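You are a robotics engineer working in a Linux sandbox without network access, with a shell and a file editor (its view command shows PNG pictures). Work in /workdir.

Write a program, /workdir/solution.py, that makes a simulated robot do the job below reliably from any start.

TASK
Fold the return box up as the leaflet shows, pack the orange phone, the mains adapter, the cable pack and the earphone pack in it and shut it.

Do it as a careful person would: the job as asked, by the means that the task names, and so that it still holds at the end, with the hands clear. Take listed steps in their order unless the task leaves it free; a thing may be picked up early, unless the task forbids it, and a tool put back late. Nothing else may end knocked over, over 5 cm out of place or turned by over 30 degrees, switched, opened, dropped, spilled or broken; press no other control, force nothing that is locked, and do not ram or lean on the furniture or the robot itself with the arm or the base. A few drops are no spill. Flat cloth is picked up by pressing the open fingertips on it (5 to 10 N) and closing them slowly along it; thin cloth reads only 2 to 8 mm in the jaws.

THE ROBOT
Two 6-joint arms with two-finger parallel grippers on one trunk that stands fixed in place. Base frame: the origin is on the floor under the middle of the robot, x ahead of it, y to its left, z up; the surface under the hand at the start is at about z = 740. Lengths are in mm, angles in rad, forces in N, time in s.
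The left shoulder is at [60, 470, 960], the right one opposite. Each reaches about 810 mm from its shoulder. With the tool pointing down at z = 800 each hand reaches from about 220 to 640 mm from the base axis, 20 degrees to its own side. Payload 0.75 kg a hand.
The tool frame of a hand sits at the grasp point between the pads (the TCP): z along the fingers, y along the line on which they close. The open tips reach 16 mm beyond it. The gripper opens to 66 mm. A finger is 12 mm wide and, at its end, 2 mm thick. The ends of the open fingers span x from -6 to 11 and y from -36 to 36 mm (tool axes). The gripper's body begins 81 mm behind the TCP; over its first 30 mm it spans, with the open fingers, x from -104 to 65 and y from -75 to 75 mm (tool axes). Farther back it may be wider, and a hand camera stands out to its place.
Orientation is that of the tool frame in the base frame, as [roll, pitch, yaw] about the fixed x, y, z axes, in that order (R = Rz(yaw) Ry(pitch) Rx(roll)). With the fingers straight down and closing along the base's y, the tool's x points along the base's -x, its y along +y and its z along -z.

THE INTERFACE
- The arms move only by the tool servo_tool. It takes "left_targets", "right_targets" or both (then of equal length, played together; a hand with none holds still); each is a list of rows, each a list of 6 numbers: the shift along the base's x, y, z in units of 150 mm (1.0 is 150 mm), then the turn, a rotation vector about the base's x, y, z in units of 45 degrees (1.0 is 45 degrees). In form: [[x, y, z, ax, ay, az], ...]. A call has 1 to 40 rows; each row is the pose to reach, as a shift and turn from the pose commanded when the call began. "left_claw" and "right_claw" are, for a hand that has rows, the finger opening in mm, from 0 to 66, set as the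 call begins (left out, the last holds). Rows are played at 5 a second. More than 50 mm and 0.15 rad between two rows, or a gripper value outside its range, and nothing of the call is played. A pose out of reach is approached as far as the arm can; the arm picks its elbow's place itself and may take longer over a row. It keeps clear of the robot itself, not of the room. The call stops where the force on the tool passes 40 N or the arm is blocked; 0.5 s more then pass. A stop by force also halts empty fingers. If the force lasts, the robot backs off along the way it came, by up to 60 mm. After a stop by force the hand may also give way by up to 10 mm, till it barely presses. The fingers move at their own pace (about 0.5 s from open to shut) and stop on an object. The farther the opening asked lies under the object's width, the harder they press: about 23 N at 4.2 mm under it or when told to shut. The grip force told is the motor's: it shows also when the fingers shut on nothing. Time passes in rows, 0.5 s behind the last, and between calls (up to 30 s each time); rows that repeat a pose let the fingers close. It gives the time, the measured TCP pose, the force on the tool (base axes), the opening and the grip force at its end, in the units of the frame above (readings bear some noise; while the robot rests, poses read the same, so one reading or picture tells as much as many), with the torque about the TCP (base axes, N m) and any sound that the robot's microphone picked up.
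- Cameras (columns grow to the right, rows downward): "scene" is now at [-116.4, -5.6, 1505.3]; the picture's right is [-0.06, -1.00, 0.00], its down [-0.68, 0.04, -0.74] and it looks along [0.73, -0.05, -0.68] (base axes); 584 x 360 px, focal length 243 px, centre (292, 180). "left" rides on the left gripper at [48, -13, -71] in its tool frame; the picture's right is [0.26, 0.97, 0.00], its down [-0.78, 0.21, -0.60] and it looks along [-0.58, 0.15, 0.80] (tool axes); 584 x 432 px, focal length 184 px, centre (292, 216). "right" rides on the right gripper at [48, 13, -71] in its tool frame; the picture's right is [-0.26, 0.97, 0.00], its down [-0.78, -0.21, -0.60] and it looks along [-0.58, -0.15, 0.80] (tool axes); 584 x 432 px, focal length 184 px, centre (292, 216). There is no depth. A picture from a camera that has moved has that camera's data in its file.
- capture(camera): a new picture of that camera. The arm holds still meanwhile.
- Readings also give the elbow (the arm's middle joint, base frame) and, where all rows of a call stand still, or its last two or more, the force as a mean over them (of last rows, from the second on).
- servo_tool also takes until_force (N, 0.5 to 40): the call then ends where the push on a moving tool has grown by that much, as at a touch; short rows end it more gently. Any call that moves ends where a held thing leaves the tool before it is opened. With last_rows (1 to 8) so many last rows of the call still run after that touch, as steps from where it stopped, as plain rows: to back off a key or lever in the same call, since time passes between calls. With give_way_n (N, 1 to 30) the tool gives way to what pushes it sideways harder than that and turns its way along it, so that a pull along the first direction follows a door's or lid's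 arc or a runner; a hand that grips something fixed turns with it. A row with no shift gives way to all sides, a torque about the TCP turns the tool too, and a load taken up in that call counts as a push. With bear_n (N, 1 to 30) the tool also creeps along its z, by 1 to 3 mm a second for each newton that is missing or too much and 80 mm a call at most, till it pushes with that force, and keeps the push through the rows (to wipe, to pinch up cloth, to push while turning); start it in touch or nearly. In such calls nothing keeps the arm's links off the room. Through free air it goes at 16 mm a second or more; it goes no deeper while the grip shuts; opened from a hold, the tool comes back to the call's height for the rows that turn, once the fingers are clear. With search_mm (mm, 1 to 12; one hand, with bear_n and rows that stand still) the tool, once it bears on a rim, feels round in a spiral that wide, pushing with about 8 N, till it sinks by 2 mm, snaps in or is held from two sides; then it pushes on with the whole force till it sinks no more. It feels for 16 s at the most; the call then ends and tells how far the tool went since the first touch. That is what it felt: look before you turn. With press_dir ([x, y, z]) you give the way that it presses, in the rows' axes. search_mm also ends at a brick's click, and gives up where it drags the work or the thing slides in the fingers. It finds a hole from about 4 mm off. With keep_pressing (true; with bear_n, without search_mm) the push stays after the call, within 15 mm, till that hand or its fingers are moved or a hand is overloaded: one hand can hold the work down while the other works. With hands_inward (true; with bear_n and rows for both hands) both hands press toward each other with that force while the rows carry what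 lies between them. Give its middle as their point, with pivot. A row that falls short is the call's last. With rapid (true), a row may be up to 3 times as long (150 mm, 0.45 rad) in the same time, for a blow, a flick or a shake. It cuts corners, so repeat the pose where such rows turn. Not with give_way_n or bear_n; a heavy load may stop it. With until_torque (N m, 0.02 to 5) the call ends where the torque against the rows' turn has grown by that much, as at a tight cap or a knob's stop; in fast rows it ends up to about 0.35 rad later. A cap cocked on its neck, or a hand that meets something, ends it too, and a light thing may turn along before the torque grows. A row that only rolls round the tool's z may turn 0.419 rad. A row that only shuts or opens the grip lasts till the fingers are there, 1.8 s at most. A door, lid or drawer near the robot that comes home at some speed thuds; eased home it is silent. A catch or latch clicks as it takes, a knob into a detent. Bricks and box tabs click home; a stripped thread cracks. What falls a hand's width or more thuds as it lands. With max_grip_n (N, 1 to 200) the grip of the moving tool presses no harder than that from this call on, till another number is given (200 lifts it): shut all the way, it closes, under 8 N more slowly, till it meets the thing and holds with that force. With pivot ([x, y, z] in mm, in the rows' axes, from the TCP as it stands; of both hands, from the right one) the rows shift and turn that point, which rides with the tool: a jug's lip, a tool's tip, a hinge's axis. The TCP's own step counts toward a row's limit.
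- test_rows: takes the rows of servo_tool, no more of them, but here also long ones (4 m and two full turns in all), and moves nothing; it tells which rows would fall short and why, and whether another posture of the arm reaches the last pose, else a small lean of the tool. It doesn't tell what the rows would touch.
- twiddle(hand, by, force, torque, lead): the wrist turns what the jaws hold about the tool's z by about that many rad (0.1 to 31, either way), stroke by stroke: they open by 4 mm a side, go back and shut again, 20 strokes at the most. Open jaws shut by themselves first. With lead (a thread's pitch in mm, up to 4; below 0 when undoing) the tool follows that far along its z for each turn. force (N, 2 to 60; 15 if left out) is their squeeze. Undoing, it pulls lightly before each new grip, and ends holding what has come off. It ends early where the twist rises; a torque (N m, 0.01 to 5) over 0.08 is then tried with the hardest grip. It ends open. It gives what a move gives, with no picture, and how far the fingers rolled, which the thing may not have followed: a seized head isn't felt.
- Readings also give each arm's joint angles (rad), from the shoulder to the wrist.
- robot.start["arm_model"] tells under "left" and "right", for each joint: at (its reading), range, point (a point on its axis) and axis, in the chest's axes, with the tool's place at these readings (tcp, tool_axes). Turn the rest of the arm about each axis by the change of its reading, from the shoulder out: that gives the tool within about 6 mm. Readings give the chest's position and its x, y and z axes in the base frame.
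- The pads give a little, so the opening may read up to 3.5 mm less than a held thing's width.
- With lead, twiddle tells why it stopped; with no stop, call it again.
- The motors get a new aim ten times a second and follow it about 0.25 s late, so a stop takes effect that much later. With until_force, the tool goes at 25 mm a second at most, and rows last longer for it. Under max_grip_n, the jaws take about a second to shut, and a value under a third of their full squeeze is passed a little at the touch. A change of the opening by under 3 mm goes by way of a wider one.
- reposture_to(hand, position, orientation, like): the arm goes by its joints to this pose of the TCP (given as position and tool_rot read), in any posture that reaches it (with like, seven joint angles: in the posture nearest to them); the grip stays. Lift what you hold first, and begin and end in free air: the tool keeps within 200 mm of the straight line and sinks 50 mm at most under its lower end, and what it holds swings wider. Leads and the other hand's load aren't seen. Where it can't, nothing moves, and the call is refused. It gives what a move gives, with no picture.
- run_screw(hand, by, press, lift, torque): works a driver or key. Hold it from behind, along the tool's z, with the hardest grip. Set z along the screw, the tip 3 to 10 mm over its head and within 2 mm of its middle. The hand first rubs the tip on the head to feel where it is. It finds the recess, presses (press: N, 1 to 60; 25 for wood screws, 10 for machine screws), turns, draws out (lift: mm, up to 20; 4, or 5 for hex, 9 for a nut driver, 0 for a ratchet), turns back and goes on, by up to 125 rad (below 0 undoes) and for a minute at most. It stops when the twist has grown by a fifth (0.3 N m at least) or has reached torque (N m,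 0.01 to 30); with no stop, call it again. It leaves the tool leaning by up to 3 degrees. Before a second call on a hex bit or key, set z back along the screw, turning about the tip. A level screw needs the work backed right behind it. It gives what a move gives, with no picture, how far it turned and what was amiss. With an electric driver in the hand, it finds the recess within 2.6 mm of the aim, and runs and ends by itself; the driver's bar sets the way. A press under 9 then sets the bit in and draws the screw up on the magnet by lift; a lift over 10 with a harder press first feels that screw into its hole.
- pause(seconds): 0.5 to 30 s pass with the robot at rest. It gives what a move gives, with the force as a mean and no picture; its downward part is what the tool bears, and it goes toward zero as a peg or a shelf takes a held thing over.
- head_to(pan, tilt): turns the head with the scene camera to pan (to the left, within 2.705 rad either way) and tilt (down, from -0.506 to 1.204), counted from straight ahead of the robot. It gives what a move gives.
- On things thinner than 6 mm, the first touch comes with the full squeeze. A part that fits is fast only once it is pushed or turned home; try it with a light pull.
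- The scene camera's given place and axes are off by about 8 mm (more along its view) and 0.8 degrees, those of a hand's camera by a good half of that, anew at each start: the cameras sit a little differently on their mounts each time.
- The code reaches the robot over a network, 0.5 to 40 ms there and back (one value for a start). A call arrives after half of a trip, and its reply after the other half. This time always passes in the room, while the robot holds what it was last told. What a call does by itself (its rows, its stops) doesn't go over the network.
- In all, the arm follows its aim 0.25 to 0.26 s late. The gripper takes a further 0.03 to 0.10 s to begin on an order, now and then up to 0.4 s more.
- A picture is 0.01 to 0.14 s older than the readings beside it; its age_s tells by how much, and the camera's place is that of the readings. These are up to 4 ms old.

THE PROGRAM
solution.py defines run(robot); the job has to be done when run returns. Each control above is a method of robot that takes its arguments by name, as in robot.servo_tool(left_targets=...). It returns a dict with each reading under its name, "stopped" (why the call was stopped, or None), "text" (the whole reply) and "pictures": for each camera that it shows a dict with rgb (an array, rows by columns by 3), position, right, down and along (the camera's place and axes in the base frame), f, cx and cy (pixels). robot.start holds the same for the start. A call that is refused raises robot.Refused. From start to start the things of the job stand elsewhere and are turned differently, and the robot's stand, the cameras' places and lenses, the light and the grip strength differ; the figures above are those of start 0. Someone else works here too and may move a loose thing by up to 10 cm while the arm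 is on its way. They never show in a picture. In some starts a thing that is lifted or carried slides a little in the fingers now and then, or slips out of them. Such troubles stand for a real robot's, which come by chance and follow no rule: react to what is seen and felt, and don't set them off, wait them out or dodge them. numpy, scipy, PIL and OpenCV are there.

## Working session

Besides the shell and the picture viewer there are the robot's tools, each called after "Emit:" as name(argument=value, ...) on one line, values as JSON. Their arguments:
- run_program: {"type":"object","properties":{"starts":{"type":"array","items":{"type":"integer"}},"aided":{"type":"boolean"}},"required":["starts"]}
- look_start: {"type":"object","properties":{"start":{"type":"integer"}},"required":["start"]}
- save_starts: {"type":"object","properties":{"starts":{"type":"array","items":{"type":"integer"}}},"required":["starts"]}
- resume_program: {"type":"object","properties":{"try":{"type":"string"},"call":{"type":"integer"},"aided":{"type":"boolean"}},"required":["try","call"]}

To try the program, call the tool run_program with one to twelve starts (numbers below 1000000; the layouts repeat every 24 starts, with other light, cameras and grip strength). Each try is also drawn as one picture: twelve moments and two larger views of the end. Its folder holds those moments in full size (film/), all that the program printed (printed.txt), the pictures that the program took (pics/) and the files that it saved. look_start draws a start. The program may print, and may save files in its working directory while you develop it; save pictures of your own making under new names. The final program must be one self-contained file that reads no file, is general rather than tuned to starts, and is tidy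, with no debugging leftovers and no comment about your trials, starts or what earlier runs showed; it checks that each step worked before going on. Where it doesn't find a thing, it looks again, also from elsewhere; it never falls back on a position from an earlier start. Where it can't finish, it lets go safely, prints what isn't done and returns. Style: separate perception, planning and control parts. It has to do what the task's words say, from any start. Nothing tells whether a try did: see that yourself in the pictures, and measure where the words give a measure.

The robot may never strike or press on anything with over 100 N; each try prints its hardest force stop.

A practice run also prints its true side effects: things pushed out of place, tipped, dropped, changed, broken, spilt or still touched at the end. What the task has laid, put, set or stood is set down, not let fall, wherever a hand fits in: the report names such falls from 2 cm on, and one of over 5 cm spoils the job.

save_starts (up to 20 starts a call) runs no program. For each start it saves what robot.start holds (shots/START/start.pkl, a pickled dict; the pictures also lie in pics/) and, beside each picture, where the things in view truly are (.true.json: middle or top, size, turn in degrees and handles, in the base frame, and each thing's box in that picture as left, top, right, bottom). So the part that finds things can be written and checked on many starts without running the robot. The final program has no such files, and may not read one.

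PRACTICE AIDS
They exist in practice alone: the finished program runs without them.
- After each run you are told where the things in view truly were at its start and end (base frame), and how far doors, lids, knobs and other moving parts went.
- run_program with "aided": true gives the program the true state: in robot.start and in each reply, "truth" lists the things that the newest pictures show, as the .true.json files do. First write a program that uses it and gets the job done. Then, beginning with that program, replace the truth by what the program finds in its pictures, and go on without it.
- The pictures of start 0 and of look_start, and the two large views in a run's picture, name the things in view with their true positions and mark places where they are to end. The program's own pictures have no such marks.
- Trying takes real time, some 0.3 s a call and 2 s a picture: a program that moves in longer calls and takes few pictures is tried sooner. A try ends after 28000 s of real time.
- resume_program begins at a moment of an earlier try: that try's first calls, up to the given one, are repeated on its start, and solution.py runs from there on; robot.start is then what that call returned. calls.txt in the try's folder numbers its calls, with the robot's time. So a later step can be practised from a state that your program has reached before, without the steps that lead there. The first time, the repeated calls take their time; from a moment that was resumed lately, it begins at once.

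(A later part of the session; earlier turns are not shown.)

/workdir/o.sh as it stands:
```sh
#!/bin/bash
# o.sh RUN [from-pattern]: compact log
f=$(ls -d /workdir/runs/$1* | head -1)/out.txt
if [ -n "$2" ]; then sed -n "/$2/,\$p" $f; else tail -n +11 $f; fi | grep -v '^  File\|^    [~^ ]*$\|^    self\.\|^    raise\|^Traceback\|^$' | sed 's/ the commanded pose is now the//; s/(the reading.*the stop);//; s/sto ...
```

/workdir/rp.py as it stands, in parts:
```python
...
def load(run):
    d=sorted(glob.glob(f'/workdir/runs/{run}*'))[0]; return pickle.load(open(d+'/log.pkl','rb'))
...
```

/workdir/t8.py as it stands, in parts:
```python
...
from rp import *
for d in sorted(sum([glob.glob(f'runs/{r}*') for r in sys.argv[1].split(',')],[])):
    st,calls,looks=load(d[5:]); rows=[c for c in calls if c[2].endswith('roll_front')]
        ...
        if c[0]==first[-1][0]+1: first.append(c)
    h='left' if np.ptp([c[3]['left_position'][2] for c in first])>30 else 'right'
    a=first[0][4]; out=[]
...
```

```bash
cd /workdir && ./o.sh 084_start131 | sed -n '/fold_ears/,$p' | head -90 | cut -c1-200; cat src/devjob.py src/devrun.py
```

```text
== fold_ears call 259 clock 389 [424 -15 177.7] NS85? NFE86? NBE88? FS84? FFE85? FBE90?
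- lock the front wall @259
  272l 28/0.96 e-7,1,0.1 see_edge
  291l 26/0.92 e-7,5,-0.0 WT12:36~3 IW23:8~3 see_edge
  313l 111/1.00 e-8,3,0.1 FW49:49 WT12:29 FBE90:87 fold_front
  !355 OOR r as the arm can: row 1 (row 1: the arm can't take that pose from this posture; short by 0.0 mm and 0.052 rad) fold_front>seat_tabs
  365s 278/0.99 e-9,3,-0.1 FW45?:45 WT33:42~4 IW71?:66~3 
- lock the front wall @365
  379l 108/0.98 e-8,1,0.2 WT33:38 fold_front
  !! lock the front wall: the inner wall does not come in
  422s 276/0.98 e-6,-3,-0.4 FW53:50 WT32:43~4 NS88?:83 NFE89?:86~3 FS88?:88 
- lock the front wall @422
  434l 106/0.98 e-6,-0,0.2 WT32:38~3 NFE86:86~4 FS84:88 fold_front
  !! lock the front wall: the inner wall does not come in
  476s 276/0.94 e-8,-4,0.0 FW53:46 WT32:42~4 BW4?:0 FS87?:89 FBE90?:91 
- lock the front wall @476
  488l 107/1.00 e-6,-2,0.5 WT32:37 FS84:89 fold_front
  !! lock the front wall: the inner wall does not come in
  531s 272/0.94 e-8,-2,-0.0 WT26:39~4 BW7?:0 
              self.folder.fold_front, 4)
    return _step(s,task,done,w,*a,**k)
job.Unfinished: could not lock the front wall
END [413 26 187.7] FW53 WT26 IW73 BW7? lid-1 NS86? NFE86 NBE88? FS86? FFE85? FBE89?
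END ora[-202. -255.    6.] mai[  32. -298.   10.] cab[-187.  389.    8.] ear[124. 388.   8.]
from dev import *
from hands import *
import os,glob,time
NAMES={'front wall':'front wall','wall top':'wall top','inner wall':'inner wall','back wall':'back wall','lid':'lid','lid flap':'flap'}
for a,b in (('side','side'),('front ear','front ear'),('back ear','back ear'),('lid wing','wing')):
    NAMES['right '+a]='near '+b; NAMES['left '+a]='far '+b
def abbr(n): return ''.join(w[0] for w in n.split()).upper() if ' ' in n and 'wing' not in n else n[0]+'w' if 'wing' in n else n
class TrueBox:
    def __init__(s): s.angles={n:0. for n in PANELS if n!='base'}; s.place=None; s.items={}; s.seen=[]
    def update(s,r):
        T=truth(r); b=T.get('return box')
        for n,t in T.items():
            if 'size' in t and 'centre' in t and n!='return box': s.items[n]=t
        if not b: return
        flip=abs(b['yaw'])<90
        def nm(n):
            n=NAMES[n]
            return n.replace('near','@').replace('far','near').replace('@','far') if flip else n
        parts={nm(n[11:]):t for n,t in T.items() if 'now' in t and n[11:] in NAMES}; s.seen=list(parts)
        for n,t in parts.items(): s.angles[n]=t['now']
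        F=folded(s.angles); yaw=np.radians(b['yaw']); M=np.diag([-1. if flip else 1,1,1])
        P=[np.zeros(3)]+[apply(F[PANELS[n].parent],PANELS[n].hinge) for n in parts if PANELS[n].parent in list(parts)+['base'] and 'ear' not in n and 'wing' not in n]
        Q=[b['centre']]+[t['pivot'] for n,t in parts.items() if PANELS[n].parent in list(parts)+['base'] and 'ear' not in n and 'wing' not in n]
        P=(np.array(P)@M)[:,:2]; Q=np.array(Q)[:,:2]; p,q=P-P.mean(0),Q-Q.mean(0)
        yaw=np.arctan2((p[:,0]*q[:,1]-p[:,1]*q[:,0]).sum()+3000*np.sin(yaw),(p*q).sum()+3000*np.cos(yaw)); R=rot([0,0,yaw])
        s.place=frame(R@M,[*(Q.mean(0)-R[:2,:2]@P.mean(0)),741.5]); s.yaw=np.degrees(yaw)%360; s.tilt=b['tilt']; s.z=b['centre'][2]
    def __str__(s): return f"[{s.place[0,3]:.0f} {s.place[1,3]:.0f} {s.yaw:.1f}"+(f" t{s.tilt} z{s.z:.0f}" if s.tilt else '')+"] "+' '.join(f'{abbr(n)}{v:.0f}'+('' if n in s.seen else '?') for n,v in s.angles.items() if abs(v)>.6)
def staged(Job,stages):
    def run(robot):
        rec=Rec(robot); first=0; base=0
        if os.path.exists('/workdir/from.txt'):
            r,name=open('/workdir/from.txt').read().split()
            job,base=pickle.load(open(glob.glob('/workdir/runs/'+r+'*')[0]+f'/{name}.snap','rb')); job.__class__=Job; job.robot=job.arms.robot=rec; job.hands.__dict__={**Hands(job.arms,job.box).__dict__,**job.hands.__dict__}; first=stages.index(name)+1
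        else: job=Job(rec)
        try:
            for name in stages[first:]:
                getattr(job,name)(); say('==',name,'call',base+rec.n,'clock',job.arms.reply['clock'],'out',job.box)
                job.robot=job.arms.robot=None; pickle.dump((job,base+rec.n),open(f'{name}.snap','wb')); job.robot=job.arms.robot=rec
        except Exception:
            import traceback; say(traceback.format_exc(-4)); job.rep('failed')
        finally: rec.save(); robot.head_to(pan=2.0, tilt=-0.5)
    return run
from devjob import *
from see import FIRM
import job as J, eyes as E, things, copy, traceback
np.set_printoptions(precision=1,suppress=True,linewidth=250)
class Log:
    def __init__(s,robot): s.r=robot; s.start=robot.start; s.Refused=robot.Refused; s.n=0; s.B=TrueBox(); s.B.update(robot.start); s.calls=[]; s.looks=[]; s.clock=0; s.last=robot.start
    def __getattr__(s,name):
        f=getattr(s.r,name)
        def call(**kw):
            r=f(**kw); s.n+=1; s.B.update(r); s.clock=r.get('clock',s.clock); s.last=r
            s.calls.append((s.n,name,where(),{k:v for k,v in r.items() if k not in('pictures','text','truth')},dict(s.B.angles),s.B.place))
            if r.get('stopped'): say(f'  !{s.n} STOP',r['stopped'][:90],where())
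            if r.get('heard'): say(f'  !{s.n} heard',r['heard'],where())
            if 'out of reach' in r.get('text',''): say(f'  !{s.n} OOR',[x for x in r['text'].split('\n') if 'out of reach' in x][0][-110:],where())
            return r
        return call
def where(): return '>'.join([f.name for f in traceback.extract_stack() if f.filename.endswith(('folder.py','packer.py'))][-2:])
L=None
def diff(box):
    B=L.B
    if B.place is None: return ''
    d=box.place[:2,3]-B.place[:2,3]; a=np.degrees(np.cross(B.place[:3,1],box.place[:3,1])[2]); out=[f'e{d[0]:.0f},{d[1]:.0f},{a:.1f}']
    for n,v in box.angles.items():
        t=B.angles[n]; sp=box.spread(n)
        if abs(v-t-ERR.get(n,0))>4 or sp>box.KNOWN and not UNK.get(n) or abs(t-SHOWN.get(n,0))>2.5 or UNK.get(n) and sp<box.KNOWN: out.append(f"{abbr(n)}{t:.0f}{'' if n in B.seen else '?'}:{v:.0f}"+(f'~{sp:.0f}' if sp>3 else '')); SHOWN[n]=t; ERR[n]=v-t; UNK[n]=sp>box.KNOWN
    return ' '.join(out)
SHOWN,ERR,UNK={},{},{}
_take,_follow,_search,_step,_held=E.Eyes.take,E.Eyes.follow_box,E.Eyes.search,J.Job.step,E.Eyes.see_held
def take(s,camera):
    b=s.box; snap=dict(mounts=b.mounts,edge=b.outline.table_edge,state=b.state.copy(),doubt=b.doubt.copy(),mirror=b.mirror,greys=dict(b.greys),fits=dict(b.finger_fits),items=dict(s.items),arms={h:(a.q,a.offsets,a.opening,a.free) for h,a in s.arms.arm.items()})
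    v=_take(s,camera); p=dict(L.last['pictures'][camera]); p['rgb']=cv2.imencode('.png',p['rgb'])[1]
    L.looks.append(dict(n=L.n,camera=camera,snap=snap,pic=p,true=copy.deepcopy(L.B),where=where())); return v
def follow(s,view,shift):
    s.box.note=None; r=_follow(s,view,shift); L.looks[-1].update(shift=shift,after=s.box.state.copy()); f=s.box.fit
    say(f"  {L.n}{view.camera[0]} {f.count}/{f.share:.2f}{ {True:'',False:' FAIL',None:' none'}[r]}",diff(s.box),where().split('>')[-1]); return r
def ierr(name,P):
    t=L.B.items.get(name)
    if not t or P is None: return str(P is not None)
    yaw=np.radians(t['yaw']+90*(t['size'][1]>t['size'][0])); a=(np.degrees(heading(P[:3,0])-yaw)+90)%180-90; d=P[:2,3]-t['centre'][:2]
    return f"{t['centre']} t{t['tilt']} e{d[0]:.0f},{d[1]:.0f},{a:.0f}".replace('.0','')
def search(s,view,name,within=True):
    r=_search(s,view,name,within); t=L.B.items.get(name)
    if view.camera!='scene' or not r or (t and np.linalg.norm(s.items[name][:2,3]-t['centre'][:2])>18): say('    item',name[:5],view.camera[0],ierr(name,s.items[name]) if r else 'NOT FOUND',getattr(view,'note',''))
    return r
def held(s,hand,name,pose):
    r=_held(s,hand,name,pose); say('    held',name[:5],'guess',ierr(name,pose),f'z{pose[2,3]+ITEMS[name][2]/2:.0f} slid',r); return r
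def step(s,task,done,work,*a,**k):
    def w(): say(f'- {task} @{L.n}'); work()
    return _step(s,task,done,w,*a,**k)
E.Eyes.take,E.Eyes.follow_box,E.Eyes.search,J.Job.step,E.Eyes.see_held=take,follow,search,step,held
import hands as H; J.print=H.print=lambda *a: say('  !!',*a)
def attach(job,r): job.arms.robot=job.eyes.robot=r
def make(last=None,extra=None):
    def run(robot):
        global L
        L=Log(robot); stages=list(J.Job.STAGES); first=0; SHOWN.clear(); ERR.clear(); UNK.clear()
        if os.path.exists('/workdir/from.txt'):
            r,name,*loose=open('/workdir/from.txt').read().split()
            job,L.n,L.B=pickle.load(open(glob.glob('/workdir/runs/'+r+'*')[0]+f'/{name}.snap','rb')); attach(job,L); job.box.__dict__.setdefault('last_known',job.box.angles); job.folder.__dict__.pop('clicks',0); first=stages.index(name)+1
            if first>stages.index('fold_front'): [job.box.expect(k,a,FIRM/2) for k,a in LOCKED.items()]
            if loose:
                L.n=int(loose[0]); L.B.update(robot.start); job.hands.holder=None
                for a in job.arms.arm.values(): a.read(robot.start); a.lose_track()
                for k,a in L.B.angles.items(): job.box.expect(k,a,3.0)
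                job.box.mistrust(); job.review()
        else: job=J.Job(L)
        try:
            for name in stages[first:stages.index(last)+1 if last else None]:
                getattr(job,name)()
                if name=='get_ready': say('edge',round(job.layout.edge),'home',job.layout.home[0,3],'lid',job.layout.lid[0,3])
                say('==',name,'call',L.n,f'clock {L.clock:.0f}',L.B if L.B.place is not None else '')
                attach(job,None); pickle.dump((job,L.n,L.B),open(f'{name}.snap','wb')); attach(job,L)
            if extra: extra(job,L)
        except Exception: say(traceback.format_exc(-3))
        finally:
            if L.B.place is not None: say('END',L.B); say('END',*[f"{n[:3]}{apply(inverse(L.B.place),t['centre']).round()}" for n,t in L.B.items.items() if n in ITEMS])
            st={k:v for k,v in robot.start.items()}; pickle.dump((st,L.calls,L.looks),open('log.pkl','wb'))
            if 'truth' in robot.start and 'dry' not in os.getcwd(): robot.head_to(pan=2.0,tilt=-0.5)
    return run
```

```bash
cd /workdir && python tr.py 084_start131 273 312 left FW WT IW | cut -c1-130; echo; grep -n "lock the front" runs/084_start133*/out.txt runs/084_start137*/out.txt runs/084_start134*/out.txt | head
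```

```text
273 prise -4,-116,14 -4,-181,6 w66 F 8,-8,4 0/0/-0 t-176.3,0.8 b424,-16
274 prise -5,-116,11 -5,-182,3 w66 F 7,-6,4 0/0/-0 t-176.3,0.8 b424,-16
275 prise -5,-116,10 -5,-181,2 w66 F 7,-6,4 0/0/-0 t-176.3,0.8 b424,-16
276 prise -5,-116,8 -5,-181,0 w66 F 6,-6,4 0/0/-0 t-176.3,0.8 b424,-16
277 prise -5,-116,8 -5,-181,-0 w66 F 7,-6,5 0/0/-0 t-176.3,0.8 b424,-16
278 prise -6,-116,7 -5,-181,-1 w66 F 11,-11,10 0/0/-0 t-176.3,0.8 b424,-16
279 prise -7,-128,4 -6,-176,-1 w48 F 14,-19,10 0/0/-0 t-176.3,0.6 b424,-18
280 prise -8,-128,6 -6,-175,0 w47 F -7,-8,-8 1/0/-0 t-176.3,1.3 b424,-18
281 prise -8,-129,14 -6,-175,7 w47 F -2,-13,-7 3/1/1 t-176.0,8.2 b424,-18
282 prise -8,-128,22 -6,-174,16 w46 F 0,-16,-4 3/6/6 t-174.3,16.8 b425,-18
283 prise -9,-125,31 -7,-171,24 w46 F 2,-17,-4 2/13/13 t-170.7,25.0 b425,-19
284 prise -5,-112,46 -4,-142,40 w31 F -1,-4,-3 11/20/38 t-145.0,56.0 b425,-19
285 prise -4,-119,47 -4,-130,46 w10 F -0,-7,-4 15/26/45 t-130.4,63.1 b425,-19
286 prise -4,-122,47 -4,-126,47 w4 F -2,-4,1 15/29/47 t-125.6,64.2 b425,-19
287 prise -1,-86,54 1,-150,42 w66 F -1,-0,-3 10/18/31 t-151.7,52.0 b425,-18
288 prise -2,-122,46 -1,-187,38 w66 F -10,9,-5 2/12/23 t-166.7,31.6 b425,-18
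289 see_edge -3,-123,57 -2,-188,49 w66 F -2,1,-4 2/12/23 t-166.7,31.6 b425,-18
290 see_edge 6,-133,72 7,-198,64 w66 F -9,8,-5 2/12/23 t-166.7,31.6 b425,-18
292 raise_fron -5,-130,64 -5,-184,27 w66 F -1,2,3 2/12/23 t-166.8,31.5 b425,-18
293 raise_fron -5,-131,58 -4,-185,21 w66 F -2,1,3 2/12/23 t-166.8,31.5 b425,-18
294 raise_fron -4,-131,42 -4,-185,4 w66 F 8,-4,5 2/12/23 t-166.8,31.5 b425,-18
295 raise_fron -5,-131,42 -5,-184,5 w66 F -0,-1,2 2/12/23 t-166.8,31.5 b425,-18
296 raise_fron -5,-130,40 -5,-184,2 w66 F 4,-2,4 2/12/23 t-166.8,31.5 b425,-18
297 raise_fron -4,-130,38 -4,-184,1 w66 F 5,-3,5 2/12/23 t-166.8,31.5 b425,-18
298 raise_fron -4,-130,38 -4,-184,0 w66 F 8,-5,6 2/12/23 t-166.8,31.5 b425,-18
299 raise_fron -5,-130,38 -5,-184,0 w66 F 8,-5,9 2/12/23 t-166.8,31.5 b425,-18
300 raise_fron -5,-130,38 -5,-183,0 w66 F 12,-7,13 2/12/23 t-166.8,31.5 b425,-18
301 raise_fron -2,-115,39 -2,-169,1 w66 F 8,-5,4 2/12/23 t-166.8,31.5 b425,-18
302 raise_fron -3,-99,40 -3,-152,2 w66 F 7,-6,5 2/12/23 t-166.8,31.5 b425,-18
303 raise_fron -7,-92,64 -6,-146,26 w66 F 1,-2,-7 8/13/23 t-162.2,41.4 b425,-18
304 raise_fron -6,-77,89 -5,-130,50 w66 F 1,-3,-9 23/19/30 t-138.8,67.6 b425,-18
305 raise_fron -5,-48,111 -4,-102,72 w66 F 8,-9,1 48/20/32 t-102.0,88.4 b425,-18
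306 raise_fron -4,-17,120 -3,-70,81 w66 F 7,-9,3 71/20/32 t-65.4,92.4 b425,-18
307 raise_fron -4,9,116 -3,-44,77 w66 F 9,-10,4 89/20/32 t-36.5,84.9 b425,-18
308 raise_fron -4,10,116 -3,-43,77 w66 F 8,-9,3 90/20/32 t-35.2,84.3 b425,-18
309 raise_fron -6,-71,99 -7,-125,61 w66 F -4,4,-0 49/12/23 t-114.6,88.9 b425,-18
310 raise_fron -4,-96,116 -4,-150,78 w66 F -9,7,-6 49/12/23 t-114.6,88.9 b425,-18
311 fold_front -5,-97,122 -5,-151,84 w66 F -2,2,-5 49/12/23 t-114.6,88.9 b425,-18
312 fold_front -1,-117,117 -0,-181,105 w66 F 10,-7,0 49/12/23 t-114.6,88.9 b425,-18

runs/084_start133/out.txt:55:- lock the front wall @285
runs/084_start133/out.txt:66:  !! Trouble while trying to lock the front wall: stopped in row 1 (left hand): the force on the tool passed its limit at 40 N (the readings are from after the stop); the commanded pose is now the measured one
runs/084_start137/out.txt:51:- lock the front wall @253
runs/084_start137/out.txt:58:- lock the front wall @360
runs/084_start137/out.txt:60:  !! Trouble while trying to lock the front wall: the inner wall does not come in
runs/084_start137/out.txt:64:- lock the front wall @418
runs/084_start137/out.txt:66:  !! Trouble while trying to lock the front wall: the inner wall does not come in
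runs/084_start137/out.txt:68:- lock the front wall @475
runs/084_start137/out.txt:71:  !! Trouble while trying to lock the front wall: stopped in row 1 (left hand): the force on the tool passed its limit at 40 N (the readings are from after the stop); the commanded pose is now the measured one
runs/084_start137/out.txt:75:    self.step("lock the front wall", lambda count: self.folder.clicks() and not self.short(["front wall"], 80),
```

```bash
cd /workdir && python tr.py 084_start133 290 335 left FW WT IW | grep prise | cut -c1-130; echo;  python tr.py 084_start137 258 300 left FW WT IW | grep prise | cut -c1-130; echo; ./o.sh 084_start134 | grep -A3 "lock the"; ./o.sh 084_start138 | grep -A3 "lock the"
```

```text
299 prise -4,-116,14 -4,-182,5 w66 F 8,-7,3 0/0/-0 t-176.3,0.5 b422,-2
300 prise -5,-116,12 -5,-181,4 w66 F 8,-8,3 0/0/-0 t-176.3,0.5 b422,-2
301 prise -5,-115,11 -5,-181,3 w66 F 8,-7,4 0/0/-0 t-176.3,0.5 b422,-2
302 prise -6,-115,10 -6,-180,2 w66 F 5,-5,4 0/0/-0 t-176.3,0.5 b422,-2
303 prise -6,-115,9 -6,-180,1 w66 F 4,-4,4 0/0/-0 t-176.3,0.5 b422,-2
304 prise -6,-114,9 -6,-180,0 w66 F 7,-6,7 0/0/-0 t-176.3,0.5 b422,-2
305 prise -6,-114,8 -7,-180,0 w66 F 10,-8,12 0/0/-0 t-176.3,0.5 b422,-2
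306 prise -7,-126,6 -7,-175,1 w49 F 13,-18,13 0/0/-0 t-176.3,0.4 b423,-3
307 prise -9,-127,8 -7,-175,2 w48 F -8,-8,-8 1/0/-0 t-176.3,1.3 b423,-3
308 prise -9,-127,16 -7,-175,10 w48 F 0,-15,-7 3/2/2 t-175.8,9.6 b423,-3
309 prise -9,-126,24 -7,-174,17 w48 F 2,-17,-5 3/7/6 t-174.3,16.9 b423,-3
310 prise -9,-123,34 -7,-170,27 w48 F 3,-18,-3 2/14/13 t-170.1,26.5 b423,-4
311 prise -3,-110,45 -2,-147,38 w38 F -3,-4,-2 12/32/15 t-150.7,54.8 b423,-4
312 prise -3,-112,49 -2,-133,45 w21 F 3,-8,-4 16/46/14 t-135.9,64.4 b423,-4
313 prise -2,-121,48 -2,-125,48 w3 F 3,-9,-1 17/60/9 t-125.5,67.1 b423,-4
314 prise -2,-84,55 0,-149,43 w66 F 0,-3,-5 10/42/6 t-150.6,53.7 b423,-4
315 prise -1,-120,48 -0,-186,39 w66 F -10,9,-3 4/29/3 t-166.1,34.4 b423,-3

266 prise -6,-116,13 -6,-181,5 w66 F 9,-8,4 -0/0/0 t-176.3,0.3 b421,-6
267 prise -6,-116,13 -6,-181,5 w66 F -6,4,1 -0/0/0 t-176.3,0.3 b421,-6
268 prise -6,-116,11 -6,-181,4 w66 F -3,1,4 -0/0/0 t-176.3,0.3 b421,-6
269 prise -5,-116,9 -6,-182,1 w66 F -2,1,3 -0/0/0 t-176.3,0.3 b421,-6
270 prise -6,-116,9 -6,-181,1 w66 F -2,0,9 -0/0/0 t-176.3,0.3 b421,-6
271 prise -6,-116,9 -6,-181,1 w66 F 1,-1,11 -0/0/0 t-176.3,0.3 b421,-6
272 prise -7,-125,6 -7,-176,1 w51 F 7,-13,20 -0/0/0 t-176.3,0.3 b421,-6
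273 prise -7,-126,10 -7,-175,3 w50 F -9,-7,-8 1/0/0 t-176.3,2.5 b421,-6
274 prise -7,-125,16 -7,-175,10 w50 F 1,-16,-7 3/2/2 t-175.8,9.1 b421,-6
275 prise -8,-124,25 -7,-174,18 w50 F 3,-17,-5 3/7/6 t-174.2,17.4 b421,-7
276 prise -8,-120,33 -7,-170,27 w50 F 3,-19,-3 2/14/14 t-170.3,25.5 b421,-7
277 prise -4,-106,47 -3,-146,40 w40 F 2,-6,-3 9/21/34 t-148.8,53.1 b421,-7
278 prise -4,-109,51 -3,-132,47 w24 F 3,-7,-4 15/26/38 t-135.5,62.7 b421,-7
279 prise -3,-121,50 -3,-125,49 w4 F 4,-10,0 16/36/39 t-124.4,65.3 b421,-7
280 prise -2,-84,57 -1,-149,45 w66 F 2,-3,-3 12/23/26 t-150.0,54.5 b421,-7
281 prise -4,-118,48 -4,-183,40 w66 F -11,9,-4 3/16/18 t-166.5,32.6 b421,-7

- lock the front wall @258
  271l 27/1.00 e4,1,-0.1 see_edge
  290l 28/0.96 e4,-0,-0.3 WT23:26~3 IW8:7~3 see_edge
  312l 111/0.95 e2,5,-0.7 FW49:55 FFE88:93 FBE90:86 fold_front
- lock the front wall @239
  252l 27/1.00 e-2,2,0.2 see_edge
  273l 27/0.96 e-2,1,0.2 WT31:26~3 IW4:7~3 see_edge
  296l 61/0.92 e-3,1,0.0 FW46:47 fold_front
```

```bash
cd /workdir && python tr.py 084_start131 314 364 left FW WT IW NS FS | cut -c1-130
```

```text
314 roll_front 0,-120,118 0,-185,107 w66 F -8,7,-3 49/12/23/85/83 t-114.7,88.9 b425,-18
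315 roll_front 0,-123,110 0,-170,88 w52 F -1,2,3 49/12/23/85/83 t-114.7,88.9 b425,-18
316 roll_front 0,-126,62 1,-172,39 w52 F -2,2,4 49/12/23/85/83 t-114.7,88.9 b425,-18
317 roll_front -0,-116,57 0,-162,34 w52 F 8,-5,4 49/12/23/85/83 t-114.7,88.9 b425,-18
318 roll_front 0,-105,62 1,-151,39 w52 F 9,-6,2 56/12/23/85/83 t-102.4,93.6 b425,-18
319 roll_front 0,-99,64 1,-145,41 w52 F 9,-8,2 62/12/23/85/83 t-93.7,95.8 b425,-18
320 roll_front 1,-94,65 1,-140,43 w52 F 9,-7,3 66/12/23/84/83 t-86.1,97.0 b425,-18
321 roll_front 0,-85,67 0,-131,44 w52 F 9,-8,3 74/12/23/84/83 t-73.5,97.8 b425,-18
322 roll_front 0,-78,67 0,-124,45 w52 F 10,-9,3 80/13/23/84/83 t-62.2,97.0 b425,-18
323 roll_front 0,-68,67 1,-115,44 w52 F 8,-9,4 87/14/24/84/83 t-49.1,94.0 b425,-18
324 roll_front 0,-66,67 1,-113,44 w52 F 10,-8,4 88/15/24/84/83 t-45.9,92.6 b425,-18
325 roll_front 0,-63,65 0,-109,43 w52 F 10,-9,6 90/17/27/84/83 t-39.5,88.8 b425,-18
326 roll_front 0,-61,64 0,-108,41 w52 F 10,-9,6 91/19/30/84/83 t-36.2,85.9 b425,-18
327 roll_front 0,-59,62 -0,-106,40 w52 F 8,-8,10 91/23/35/84/83 t-31.5,80.0 b425,-18
328 roll_front -0,-57,61 -0,-104,38 w52 F 11,-11,9 91/27/38/84/83 t-27.4,74.3 b425,-18
329 roll_front 0,-54,59 -0,-100,37 w51 F 13,-14,6 93/31/39/83/82 t-23.2,68.1 b425,-18
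330 roll_front -3,-49,61 -3,-95,39 w51 F 11,-12,6 93/30/39/83/82 t-23.6,69.3 b425,-18
331 roll_front -3,-41,63 -3,-87,40 w51 F 9,-12,5 93/31/41/83/82 t-22.8,66.7 b425,-18
332 roll_front -3,-37,60 -3,-83,37 w52 F 3,-8,8 93/34/44/83/82 t-21.6,62.2 b425,-18
333 roll_front -3,-36,56 -2,-80,35 w48 F 6,-10,7 92/40/46/83/82 t-20.9,55.8 b425,-18
334 roll_front -2,-36,52 -2,-76,35 w44 F 5,-11,9 92/44/48/83/82 t-21.3,50.7 b425,-18
335 roll_front -2,-36,51 -2,-77,36 w44 F 8,-12,14 92/42/53/83/82 t-21.5,48.4 b425,-18
336 roll_front -2,-36,50 -2,-78,37 w44 F 6,-13,15 92/42/55/83/83 t-21.8,47.1 b425,-18
337 roll_front -2,-36,49 -2,-76,38 w41 F 4,-9,14 92/41/59/84/83 t-22.6,44.7 b425,-18
338 roll_front -2,-38,47 -2,-78,38 w42 F 3,-6,13 91/37/67/84/83 t-24.0,42.0 b425,-18
339 roll_front 7,-45,30 6,-82,25 w38 F 7,-4,5 88/47/91/86/85 t-38.8,20.6 b425,-18
340 roll_front 5,-46,26 5,-79,24 w33 F 11,-7,6 88/46/98/86/85 t-42.2,17.4 b425,-18
341 roll_front 4,-48,24 4,-77,23 w29 F 14,-7,7 89/46/102/86/86 t-45.2,15.0 b425,-18
342 roll_front 1,-44,22 1,-77,23 w32 F 12,-12,3 88/45/102/86/86 t-43.9,16.2 b425,-18
343 roll_front 0,-44,17 0,-77,18 w33 F 7,-7,6 89/44/105/86/86 t-46.0,14.7 b425,-18
344 roll_front 1,-45,8 1,-78,9 w33 F 12,-9,4 89/43/109/86/86 t-48.0,13.5 b425,-18
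345 roll_front 1,-45,4 1,-78,6 w33 F 6,-5,5 89/43/110/86/86 t-48.3,13.4 b425,-18
346 roll_front 1,-47,3 1,-74,4 w27 F -3,6,1 89/43/112/86/86 t-50.2,12.3 b425,-18
347 roll_front 1,-51,2 1,-74,3 w23 F -14,19,-9 90/44/117/87/87 t-53.9,10.5 b425,-18
348 roll_front 1,-55,2 1,-74,3 w19 F -6,10,-9 90/44/122/87/87 t-57.9,9.0 b425,-18
349 roll_front 2,-59,3 2,-74,3 w15 F -15,20,-8 90/48/123/87/87 t-61.5,7.8 b425,-17
350 roll_front 2,-63,6 2,-74,7 w11 F -15,20,-12 90/54/122/88/88 t-65.3,6.8 b424,-16
351 roll_front 3,-63,11 3,-74,12 w11 F -1,7,-13 91/56/122/88/88 t-66.0,6.6 b424,-16
352 seat_tabs 3,-65,12 3,-74,13 w9 F -0,4,-12 90/59/121/88/88 t-67.5,6.3 b424,-17
353 seat_tabs 3,-65,13 3,-74,13 w9 F -0,4,-13 90/59/120/88/88 t-67.4,6.2 b424,-16
354 seat_tabs 5,-64,1 5,-73,2 w9 F -6,8,13 90/60/119/88/88 t-67.5,6.1 b424,-16
355 seat_tabs 5,-57,1 5,-81,3 w24 F -1,2,0 90/53/116/88/88 t-59.7,7.8 b424,-16
356 seat_tabs 2,-58,67 1,-82,66 w24 F 1,-0,-5 53/33/71/85/84 t-61.4,64.0 b424,-16
357 seat_tabs -4,-66,66 w0 F 9,-10,1 53/33/71/85/84 t-61.4,64.0 b424,-16
358 seat_tabs -6,-65,66 w0 F -0,-2,-6 49/33/72/85/84 t-65.4,64.4 b424,-16
359 seat_tabs -6,-66,66 w0 F -5,7,2 49/33/71/85/84 t-65.5,64.6 b424,-16
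360 seat_tabs -5,-69,70 w0 F 1,-2,-6 45/33/71/85/84 t-69.8,65.1 b424,-16
361  -4,-67,103 w0 F 1,-1,-6 45/33/71/85/84 t-69.8,65.1 b424,-16
362  -3,-65,104 w0 F -1,1,-5 45/33/71/85/84 t-69.9,65.2 b425,-15
363  -3,-65,105 w0 F -2,1,-5 45/33/71/85/84 t-69.9,65.2 b425,-15
364  96,-406,229 98,-472,228 w66 F -9,2,1 45/33/71/85/84 t-69.9,65.2 b425,-15
```

```bash
cd /workdir && python tr.py 084_start131 380 420 left FW WT IW NS FS | cut -c1-130; echo; python tr.py 084_start138 297 350 left FW WT IW | cut -c1-130
```

```text
380 roll_front 4,-116,121 4,-181,109 w66 F 9,-6,-1 45/33/71/85/84 t-70.0,65.3 b427,-13
381 roll_front 1,-64,152 2,-110,110 w62 F -1,1,2 45/33/71/85/84 t-70.0,65.3 b427,-14
382 roll_front -1,-66,68 0,-112,27 w62 F 3,-2,3 45/33/71/85/84 t-70.0,65.3 b427,-14
383 roll_front 1,-54,66 2,-99,25 w62 F 8,-6,4 46/33/71/85/84 t-69.2,65.3 b427,-14
384 roll_front -2,-52,69 -1,-98,27 w62 F 5,-4,-2 50/33/71/85/84 t-64.2,64.7 b427,-14
385 roll_front -2,-52,69 -1,-98,28 w62 F 1,-2,-5 51/33/71/85/84 t-63.6,64.6 b427,-14
386 roll_front -0,-50,69 0,-96,28 w62 F 1,-2,-6 52/33/71/85/84 t-61.9,64.3 b427,-14
387 roll_front -0,-48,71 0,-94,29 w62 F 2,-3,-5 56/33/71/85/84 t-57.8,63.4 b427,-14
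388 roll_front -1,-46,72 -0,-92,31 w62 F 2,-3,-5 60/33/71/85/84 t-53.2,62.0 b427,-14
389 roll_front -0,-41,76 0,-87,34 w62 F 7,-5,-2 70/33/71/85/84 t-43.1,57.7 b427,-14
390 roll_front -0,-39,77 0,-85,35 w62 F 8,-8,2 73/33/71/85/84 t-40.0,55.9 b427,-14
391 roll_front -0,-38,73 0,-84,31 w62 F 8,-9,5 74/33/71/85/83 t-39.6,55.7 b427,-14
392 roll_front -0,-35,74 0,-82,32 w62 F 8,-10,4 77/33/71/85/83 t-36.2,53.4 b427,-14
393 roll_front -1,-31,74 0,-78,33 w62 F 9,-10,4 84/33/71/84/83 t-30.1,48.5 b427,-14
394 roll_front -0,-30,66 1,-76,34 w56 F 9,-9,2 88/33/71/84/83 t-27.2,45.8 b427,-14
395 roll_front -0,-31,57 0,-76,34 w50 F 10,-11,1 87/33/71/84/83 t-27.9,46.5 b427,-14
396 roll_front -0,-35,50 0,-77,35 w45 F 11,-12,2 86/33/71/84/83 t-28.7,47.4 b427,-14
397 roll_front -0,-41,44 -0,-80,32 w40 F 9,-9,3 84/36/80/84/84 t-31.8,39.3 b427,-14
398 roll_front -0,-42,38 -0,-81,28 w40 F 9,-9,4 86/36/88/85/85 t-34.0,31.4 b427,-14
399 roll_front -0,-40,35 -0,-79,26 w40 F 10,-9,4 86/37/89/85/85 t-34.5,30.1 b427,-14
400 roll_front 0,-40,32 0,-79,24 w40 F 9,-9,4 86/37/92/85/85 t-35.6,27.9 b427,-14
401 roll_front 0,-39,28 0,-78,21 w40 F 10,-9,4 87/38/95/86/86 t-37.2,24.8 b427,-14
402 roll_front 0,-41,23 0,-81,18 w40 F 11,-10,4 88/42/99/86/86 t-40.6,20.0 b427,-14
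403 roll_front -1,-43,20 -1,-79,16 w36 F 12,-11,4 88/44/102/86/86 t-43.4,16.9 b427,-14
404 roll_front -0,-46,16 -1,-79,14 w32 F 10,-11,4 89/46/106/86/86 t-47.4,13.6 b427,-14
405 roll_front -1,-45,16 -1,-78,17 w32 F 10,-13,2 89/46/105/86/86 t-46.8,14.0 b427,-14
406 roll_front 1,-45,8 1,-78,10 w33 F 9,-10,4 89/45/107/86/86 t-47.7,13.5 b427,-14
407 roll_front 0,-45,4 0,-78,5 w33 F 7,-6,3 88/44/105/86/86 t-45.7,15.0 b427,-14
408 roll_front -0,-48,2 -0,-75,3 w27 F -8,9,0 89/43/110/86/86 t-48.6,13.1 b427,-14
409 roll_front -0,-50,2 -0,-75,3 w24 F -15,21,-9 89/43/114/86/86 t-51.1,11.8 b427,-14
410 roll_front -0,-51,2 -0,-75,3 w24 F -16,24,-10 90/41/116/87/87 t-51.7,11.7 b426,-13
411 roll_front 0,-52,2 0,-75,3 w23 F -17,26,-13 90/39/119/87/87 t-52.4,11.6 b425,-12
412 roll_front 0,-52,5 -0,-75,6 w23 F -15,26,-16 90/37/122/87/87 t-52.8,11.5 b424,-12
413 roll_front 0,-53,8 -1,-75,9 w22 F -3,12,-18 90/36/123/87/87 t-53.1,11.5 b423,-11
414 seat_tabs 0,-53,9 -1,-76,10 w23 F -5,12,-16 90/36/123/87/87 t-53.2,11.5 b423,-11
415  -0,-47,5 -2,-81,7 w34 F -13,18,-11 89/37/115/87/87 t-48.2,14.3 b422,-11
416  0,-49,22 -3,-83,24 w34 F -12,17,-24 89/37/117/87/87 t-49.3,13.5 b419,-10
417  0,-39,37 -4,-76,40 w37 F -7,10,-14 87/36/105/87/87 t-41.6,20.6 b421,-5
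418  0,-42,55 -3,-76,56 w34 F -4,7,-5 88/38/108/88/88 t-44.2,17.5 b423,-10
419  0,-42,98 -2,-76,100 w34 F 1,-2,-7 88/38/107/88/88 t-44.1,17.7 b424,-7
420  70,-394,230 66,-459,230 w66 F -8,2,-0 53/32/72/88/88 t-61.5,64.0 b420,4

297 roll_front -0,-117,120 -0,-182,108 w66 F -2,2,-5 46/31/4 t-115.7,88.2 b424,-7
298 roll_front -0,-125,112 -0,-172,89 w52 F -2,1,4 46/31/4 t-115.7,88.2 b424,-7
299 roll_front -0,-125,62 0,-171,39 w52 F -3,1,4 46/31/4 t-115.7,88.2 b424,-7
300 roll_front 0,-117,56 0,-164,33 w52 F 10,-7,4 47/31/4 t-115.2,88.4 b424,-7
301 roll_front -0,-106,61 0,-152,38 w52 F 11,-8,2 55/31/4 t-101.5,93.6 b424,-7
302 roll_front 1,-100,64 1,-146,41 w52 F 10,-9,2 60/31/4 t-93.3,95.7 b424,-7
303 roll_front 0,-93,66 1,-139,44 w52 F 10,-9,3 67/31/4 t-82.7,97.2 b424,-7
304 roll_front 0,-86,68 1,-132,45 w52 F 10,-9,3 72/32/4 t-72.2,97.3 b424,-8
305 roll_front 0,-78,68 1,-125,45 w52 F 9,-8,4 78/34/4 t-60.6,95.9 b424,-8
306 roll_front 1,-70,67 1,-116,45 w52 F 10,-10,3 85/35/4 t-48.8,93.1 b424,-8
307 roll_front 0,-68,67 1,-114,44 w52 F 9,-9,4 86/37/5 t-45.3,91.4 b424,-8
308 roll_front 0,-64,66 0,-111,43 w52 F 9,-9,5 88/41/5 t-39.4,87.7 b424,-8
309 roll_front 0,-62,64 0,-109,41 w52 F 9,-8,7 88/45/6 t-35.2,84.0 b424,-8
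310 roll_front 0,-59,63 0,-106,40 w52 F 6,-6,7 90/47/7 t-30.8,80.7 b424,-8
311 roll_front 0,-58,61 0,-104,39 w52 F 11,-10,7 91/51/8 t-27.8,76.7 b424,-8
312 roll_front -0,-55,59 -0,-101,37 w51 F 12,-14,7 92/58/9 t-23.8,69.9 b424,-8
313 roll_front -1,-48,61 -1,-94,39 w51 F 9,-14,6 92/57/10 t-23.7,69.8 b424,-8
314 roll_front -2,-40,64 -1,-87,41 w52 F 7,-12,5 92/58/10 t-23.3,68.6 b424,-8
315 roll_front -1,-38,61 -1,-84,38 w52 F 7,-12,6 92/62/11 t-21.6,63.7 b424,-8
316 roll_front -1,-36,57 -1,-79,36 w48 F 8,-12,8 91/65/16 t-20.5,58.2 b424,-8
317 roll_front -2,-36,54 -2,-76,37 w44 F 9,-13,9 91/66/21 t-20.2,53.8 b424,-8
318 roll_front -2,-36,51 -1,-77,36 w44 F 8,-10,12 91/65/27 t-20.3,49.6 b424,-8
319 roll_front -1,-36,49 -1,-78,36 w44 F 7,-10,13 91/63/33 t-20.8,46.8 b424,-8
320 roll_front 2,-41,35 2,-80,25 w40 F 4,-6,6 87/91/31 t-29.0,27.0 b424,-8
321 roll_front 2,-42,31 2,-82,24 w40 F 4,-7,6 88/96/30 t-30.7,22.3 b424,-8
322 roll_front 4,-42,29 4,-78,24 w36 F 2,-1,7 88/97/32 t-31.7,20.6 b424,-8
323 roll_front 3,-45,26 3,-77,23 w33 F 12,-9,7 88/98/39 t-35.5,15.9 b424,-8
324 roll_front 3,-48,24 3,-76,23 w28 F 13,-10,6 88/98/45 t-39.3,12.3 b424,-8
325 roll_front 2,-45,22 2,-77,24 w32 F 11,-14,5 88/97/44 t-37.9,13.6 b424,-8
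326 roll_front 1,-45,19 1,-77,21 w32 F 11,-12,8 88/97/47 t-40.2,11.6 b424,-8
327 roll_front -0,-45,11 -0,-77,12 w32 F 12,-10,7 88/98/53 t-44.5,8.5 b424,-8
328 roll_front 0,-44,9 0,-77,10 w32 F 7,-9,0 89/97/54 t-45.3,8.1 b424,-7
329 roll_front 1,-46,1 1,-78,3 w32 F 9,-7,8 89/97/57 t-47.1,7.1 b424,-7
330 roll_front 1,-48,1 1,-76,3 w28 F -6,8,5 89/97/59 t-48.6,6.3 b424,-7
331 roll_front 2,-52,2 2,-76,3 w24 F -16,19,-8 89/90/72 t-52.8,5.5 b424,-7
332 roll_front 1,-58,2 1,-76,3 w18 F -8,9,-6 89/75/95 t-59.5,5.4 b424,-8
333 roll_front 2,-65,3 2,-79,4 w14 F 4,-6,0 90/70/109 t-66.2,5.2 b424,-7
334 roll_front 2,-65,3 2,-79,4 w14 F 6,-6,0 90/70/109 t-66.2,5.2 b424,-7
335 roll_front 2,-65,5 2,-79,6 w14 F 3,-2,-7 90/70/109 t-66.2,5.2 b424,-7
336 roll_front 2,-66,6 2,-77,7 w11 F -4,9,-5 90/70/109 t-66.3,5.2 b423,-7
337 roll_front 3,-65,8 3,-76,8 w11 F -4,9,-14 90/69/109 t-66.2,5.2 b423,-6
338 seat_tabs 2,-67,9 2,-76,9 w9 F -13,18,-12 90/71/109 t-67.5,5.0 b423,-7
339 seat_tabs 3,-67,9 2,-76,10 w9 F -2,6,-12 90/71/109 t-67.5,5.0 b423,-6
340 seat_tabs 2,-66,1 2,-76,2 w9 F -5,6,12 90/80/101 t-67.5,4.0 b423,-6
341 seat_tabs 2,-62,2 1,-86,3 w24 F 2,-5,2 90/80/100 t-66.3,4.0 b423,-7
342 seat_tabs 4,-60,63 3,-85,62 w24 F 1,-1,-6 90/80/100 t-66.3,4.0 b423,-7
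343  3,-61,99 2,-85,99 w24 F -7,8,-4 90/80/100 t-66.3,4.0 b423,-7
344  5,-58,103 4,-82,102 w24 F -12,13,-3 90/80/100 t-66.3,4.0 b425,-5
345  3,-59,103 3,-83,103 w24 F -10,12,-3 90/80/100 t-66.3,4.0 b424,-6
346  95,-400,228 96,-465,228 w66 F -9,2,-1 90/80/100 t-66.3,4.0 b424,-6
348 grip_wall -0,-55,87 -0,-89,87 w34 F 11,-13,1 90/80/100 t-66.3,4.0 b424,-6
349 grip_wall -2,-51,80 -2,-84,79 w34 F -2,2,5 90/80/100 t-66.3,4.0 b424,-6
```

```bash
cd /workdir && cat > t11.py <<'E'
"""t11.py RUNS: front prise stats"""
from rp import *
for d in sorted(sum([glob.glob(f'runs/{r}*') for r in sys.argv[1].split(',')],[])):
    st,calls,looks=load(d[5:]); rows=[c for c in calls if c[2].endswith('prise') and (abs(c[4]['wall top'])>1.5 or abs(c[4]['inner wall'])>1.5) and c[4]['front wall']<30]
    if not rows: continue
    h='left' if np.ptp([c[3]['left_position'][2] for c in rows])>8 else 'right'
    print(d[5:].replace('_start','_'),h[0],*[f"{c[4]['front wall']:.0f}/{c[4]['wall top']:.1f}/{c[4]['inner wall']:.1f}(w{c[3][h+'_gripper_width']:.0f},{c[3][h+'_finger_force']:.0f})" for c in rows[:9]])
E
python t11.py 083,084 | cut -c1-230
```

```text
083_121 l 3/2.7/2.3(w50,8) 3/7.3/6.9(w50,7) 3/11.6/11.3(w50,7) 12/31.8/13.7(w43,2) 14/42.2/15.4(w27,2) 16/59.0/9.5(w3,11) 10/41.1/6.7(w66,1) 2/28.5/3.5(w66,0)
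083_122 l 3/2.6/2.1(w48,8) 3/8.1/7.7(w48,7) 3/12.7/12.4(w48,8) 13/29.8/14.8(w38,2) 14/42.0/16.0(w23,2) 16/55.4/12.2(w2,11) 10/38.8/7.9(w66,1) 2/26.3/4.4(w66,0)
083_123 l 3/2.4/1.9(w43,7) 3/6.4/6.1(w44,8) 0/16.3/15.5(w44,8) 11/19.5/33.5(w31,2) 15/31.2/41.9(w3,18) 15/31.2/41.2(w3,11) 10/20.3/27.5(w66,1) 2/13.8/19.7(w66,0)
083_125 l 4/1.7/1.2(w48,8) 4/7.6/7.2(w48,8) 4/11.7/11.4(w48,7) 9/34.7/15.9(w39,2) 13/42.8/17.5(w23,2) 14/58.2/15.3(w4,12) 9/40.7/9.4(w66,1) 1/27.7/6.0(w66,0)
083_126 l 3/2.5/2.1(w44,8) 3/7.3/6.9(w44,7) 3/12.6/12.3(w44,8) 13/30.4/14.1(w33,2) 14/44.6/16.0(w16,3) 16/54.8/12.7(w3,9) 10/37.8/7.0(w66,0) 2/26.6/3.8(w66,0)
083_127 l 3/2.9/2.5(w50,7) 3/7.7/7.3(w50,7) 3/13.4/13.0(w49,7) 11/34.3/18.2(w37,2) 14/43.1/19.6(w21,1) 15/57.5/17.2(w4,11) 8/40.3/10.8(w66,0) 0/27.4/7.0(w66,0)
083_128 l 3/2.7/2.3(w52,8) 3/7.2/6.8(w51,7) 3/11.9/11.6(w52,8) 6/37.9/17.3(w42,2) 13/44.0/18.6(w26,0) 14/61.7/15.1(w4,10) 8/43.1/10.1(w65,0) 1/30.0/6.7(w65,0)
083_130 l 3/3.3/2.9(w46,7) 3/8.2/7.8(w46,7) 3/13.3/13.0(w46,7) 12/37.5/14.9(w33,2) 15/47.4/15.3(w16,2) 17/57.8/11.3(w3,13) 11/40.4/7.1(w66,0) 4/28.4/4.0(w66,0)
084_129 r 3/3.3/2.8(w50,8) 3/8.2/7.8(w49,7) 3/12.7/12.3(w49,8) 9/34.3/13.8(w42,2) 13/44.5/16.0(w21,2) 14/58.4/13.5(w3,12) 8/40.2/7.5(w66,1) 0/28.0/4.2(w66,0)
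084_131 l 3/6.4/6.1(w46,8) 2/13.0/12.7(w46,7) 11/19.7/37.9(w31,2) 15/25.6/45.2(w10,3) 15/28.7/46.7(w4,8) 10/18.1/31.4(w66,0) 2/12.1/22.6(w66,0)
084_133 l 3/2.4/1.9(w48,7) 3/6.6/6.2(w48,7) 2/13.7/13.4(w48,7) 12/32.4/14.7(w38,3) 16/45.6/14.4(w21,2) 17/60.4/9.2(w3,12) 10/42.0/6.4(w66,0) 4/29.1/3.3(w66,0)
084_134 l 3/2.5/2.1(w47,8) 3/6.3/5.9(w46,7) 2/12.1/11.8(w46,7) 9/29.2/20.7(w37,2) 14/36.2/22.3(w21,2) 15/49.1/21.1(w3,8) 9/33.3/12.6(w66,0) 0/22.9/8.5(w66,0)
084_137 l 3/2.1/1.6(w50,8) 3/6.9/6.5(w50,8) 2/13.8/13.6(w50,8) 9/20.7/33.7(w40,2) 15/25.9/38.1(w24,2) 16/36.1/39.1(w4,11) 12/23.3/26.2(w66,0) 3/15.5/18.5(w66,0)
084_138 l 3/3.2/2.7(w53,7) 4/6.7/6.3(w53,7) 4/10.8/10.4(w53,7) 1/38.1/16.5(w47,3) 13/43.0/15.2(w30,2) 15/63.8/11.9(w4,10) 8/44.0/7.3(w66,0) 1/30.6/4.3(w66,0)
084_139 l 3/3.4/3.0(w48,6) 3/7.5/7.0(w48,7) 3/13.0/12.7(w48,8) 9/38.5/12.4(w38,2) 14/46.6/13.5(w21,2) 15/60.4/12.5(w4,5) 5/38.6/4.6(w66,0) 1/30.3/2.3(w66,0)
084_140 l 3/2.7/2.2(w52,6) 4/6.4/5.9(w52,7) 4/12.1/11.7(w52,7) 11/35.3/14.5(w39,2) 14/45.0/15.4(w22,2) 14/62.3/10.5(w3,11) 8/43.1/7.2(w66,0) 1/29.9/4.0(w66,0)
084_142 l 4/3.1/2.6(w51,8) 4/7.7/7.3(w51,7) 3/13.5/13.1(w51,7) 9/41.5/14.7(w36,2) 15/50.0/15.5(w20,2) 16/64.1/10.1(w4,12) 9/43.9/7.1(w66,0) 2/31.4/4.3(w66,0)
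084_143 l 3/2.7/2.3(w52,7) 3/7.0/6.6(w52,7) 3/12.4/12.1(w52,7) 9/36.2/17.4(w39,2) 14/44.5/19.3(w23,2) 14/59.6/15.8(w4,11) 8/41.0/10.4(w66,0) 1/28.5/6.9(w66,0)
084_147 l 4/3.5/3.0(w48,6) 4/6.2/5.7(w47,7) 4/10.7/10.3(w48,7) 3/21.7/15.0(w47,5) 5/44.8/14.6(w36,2) 10/62.9/13.3(w3,10) 7/41.3/6.0(w66,1) 0/28.3/2.7(w66,0)
```

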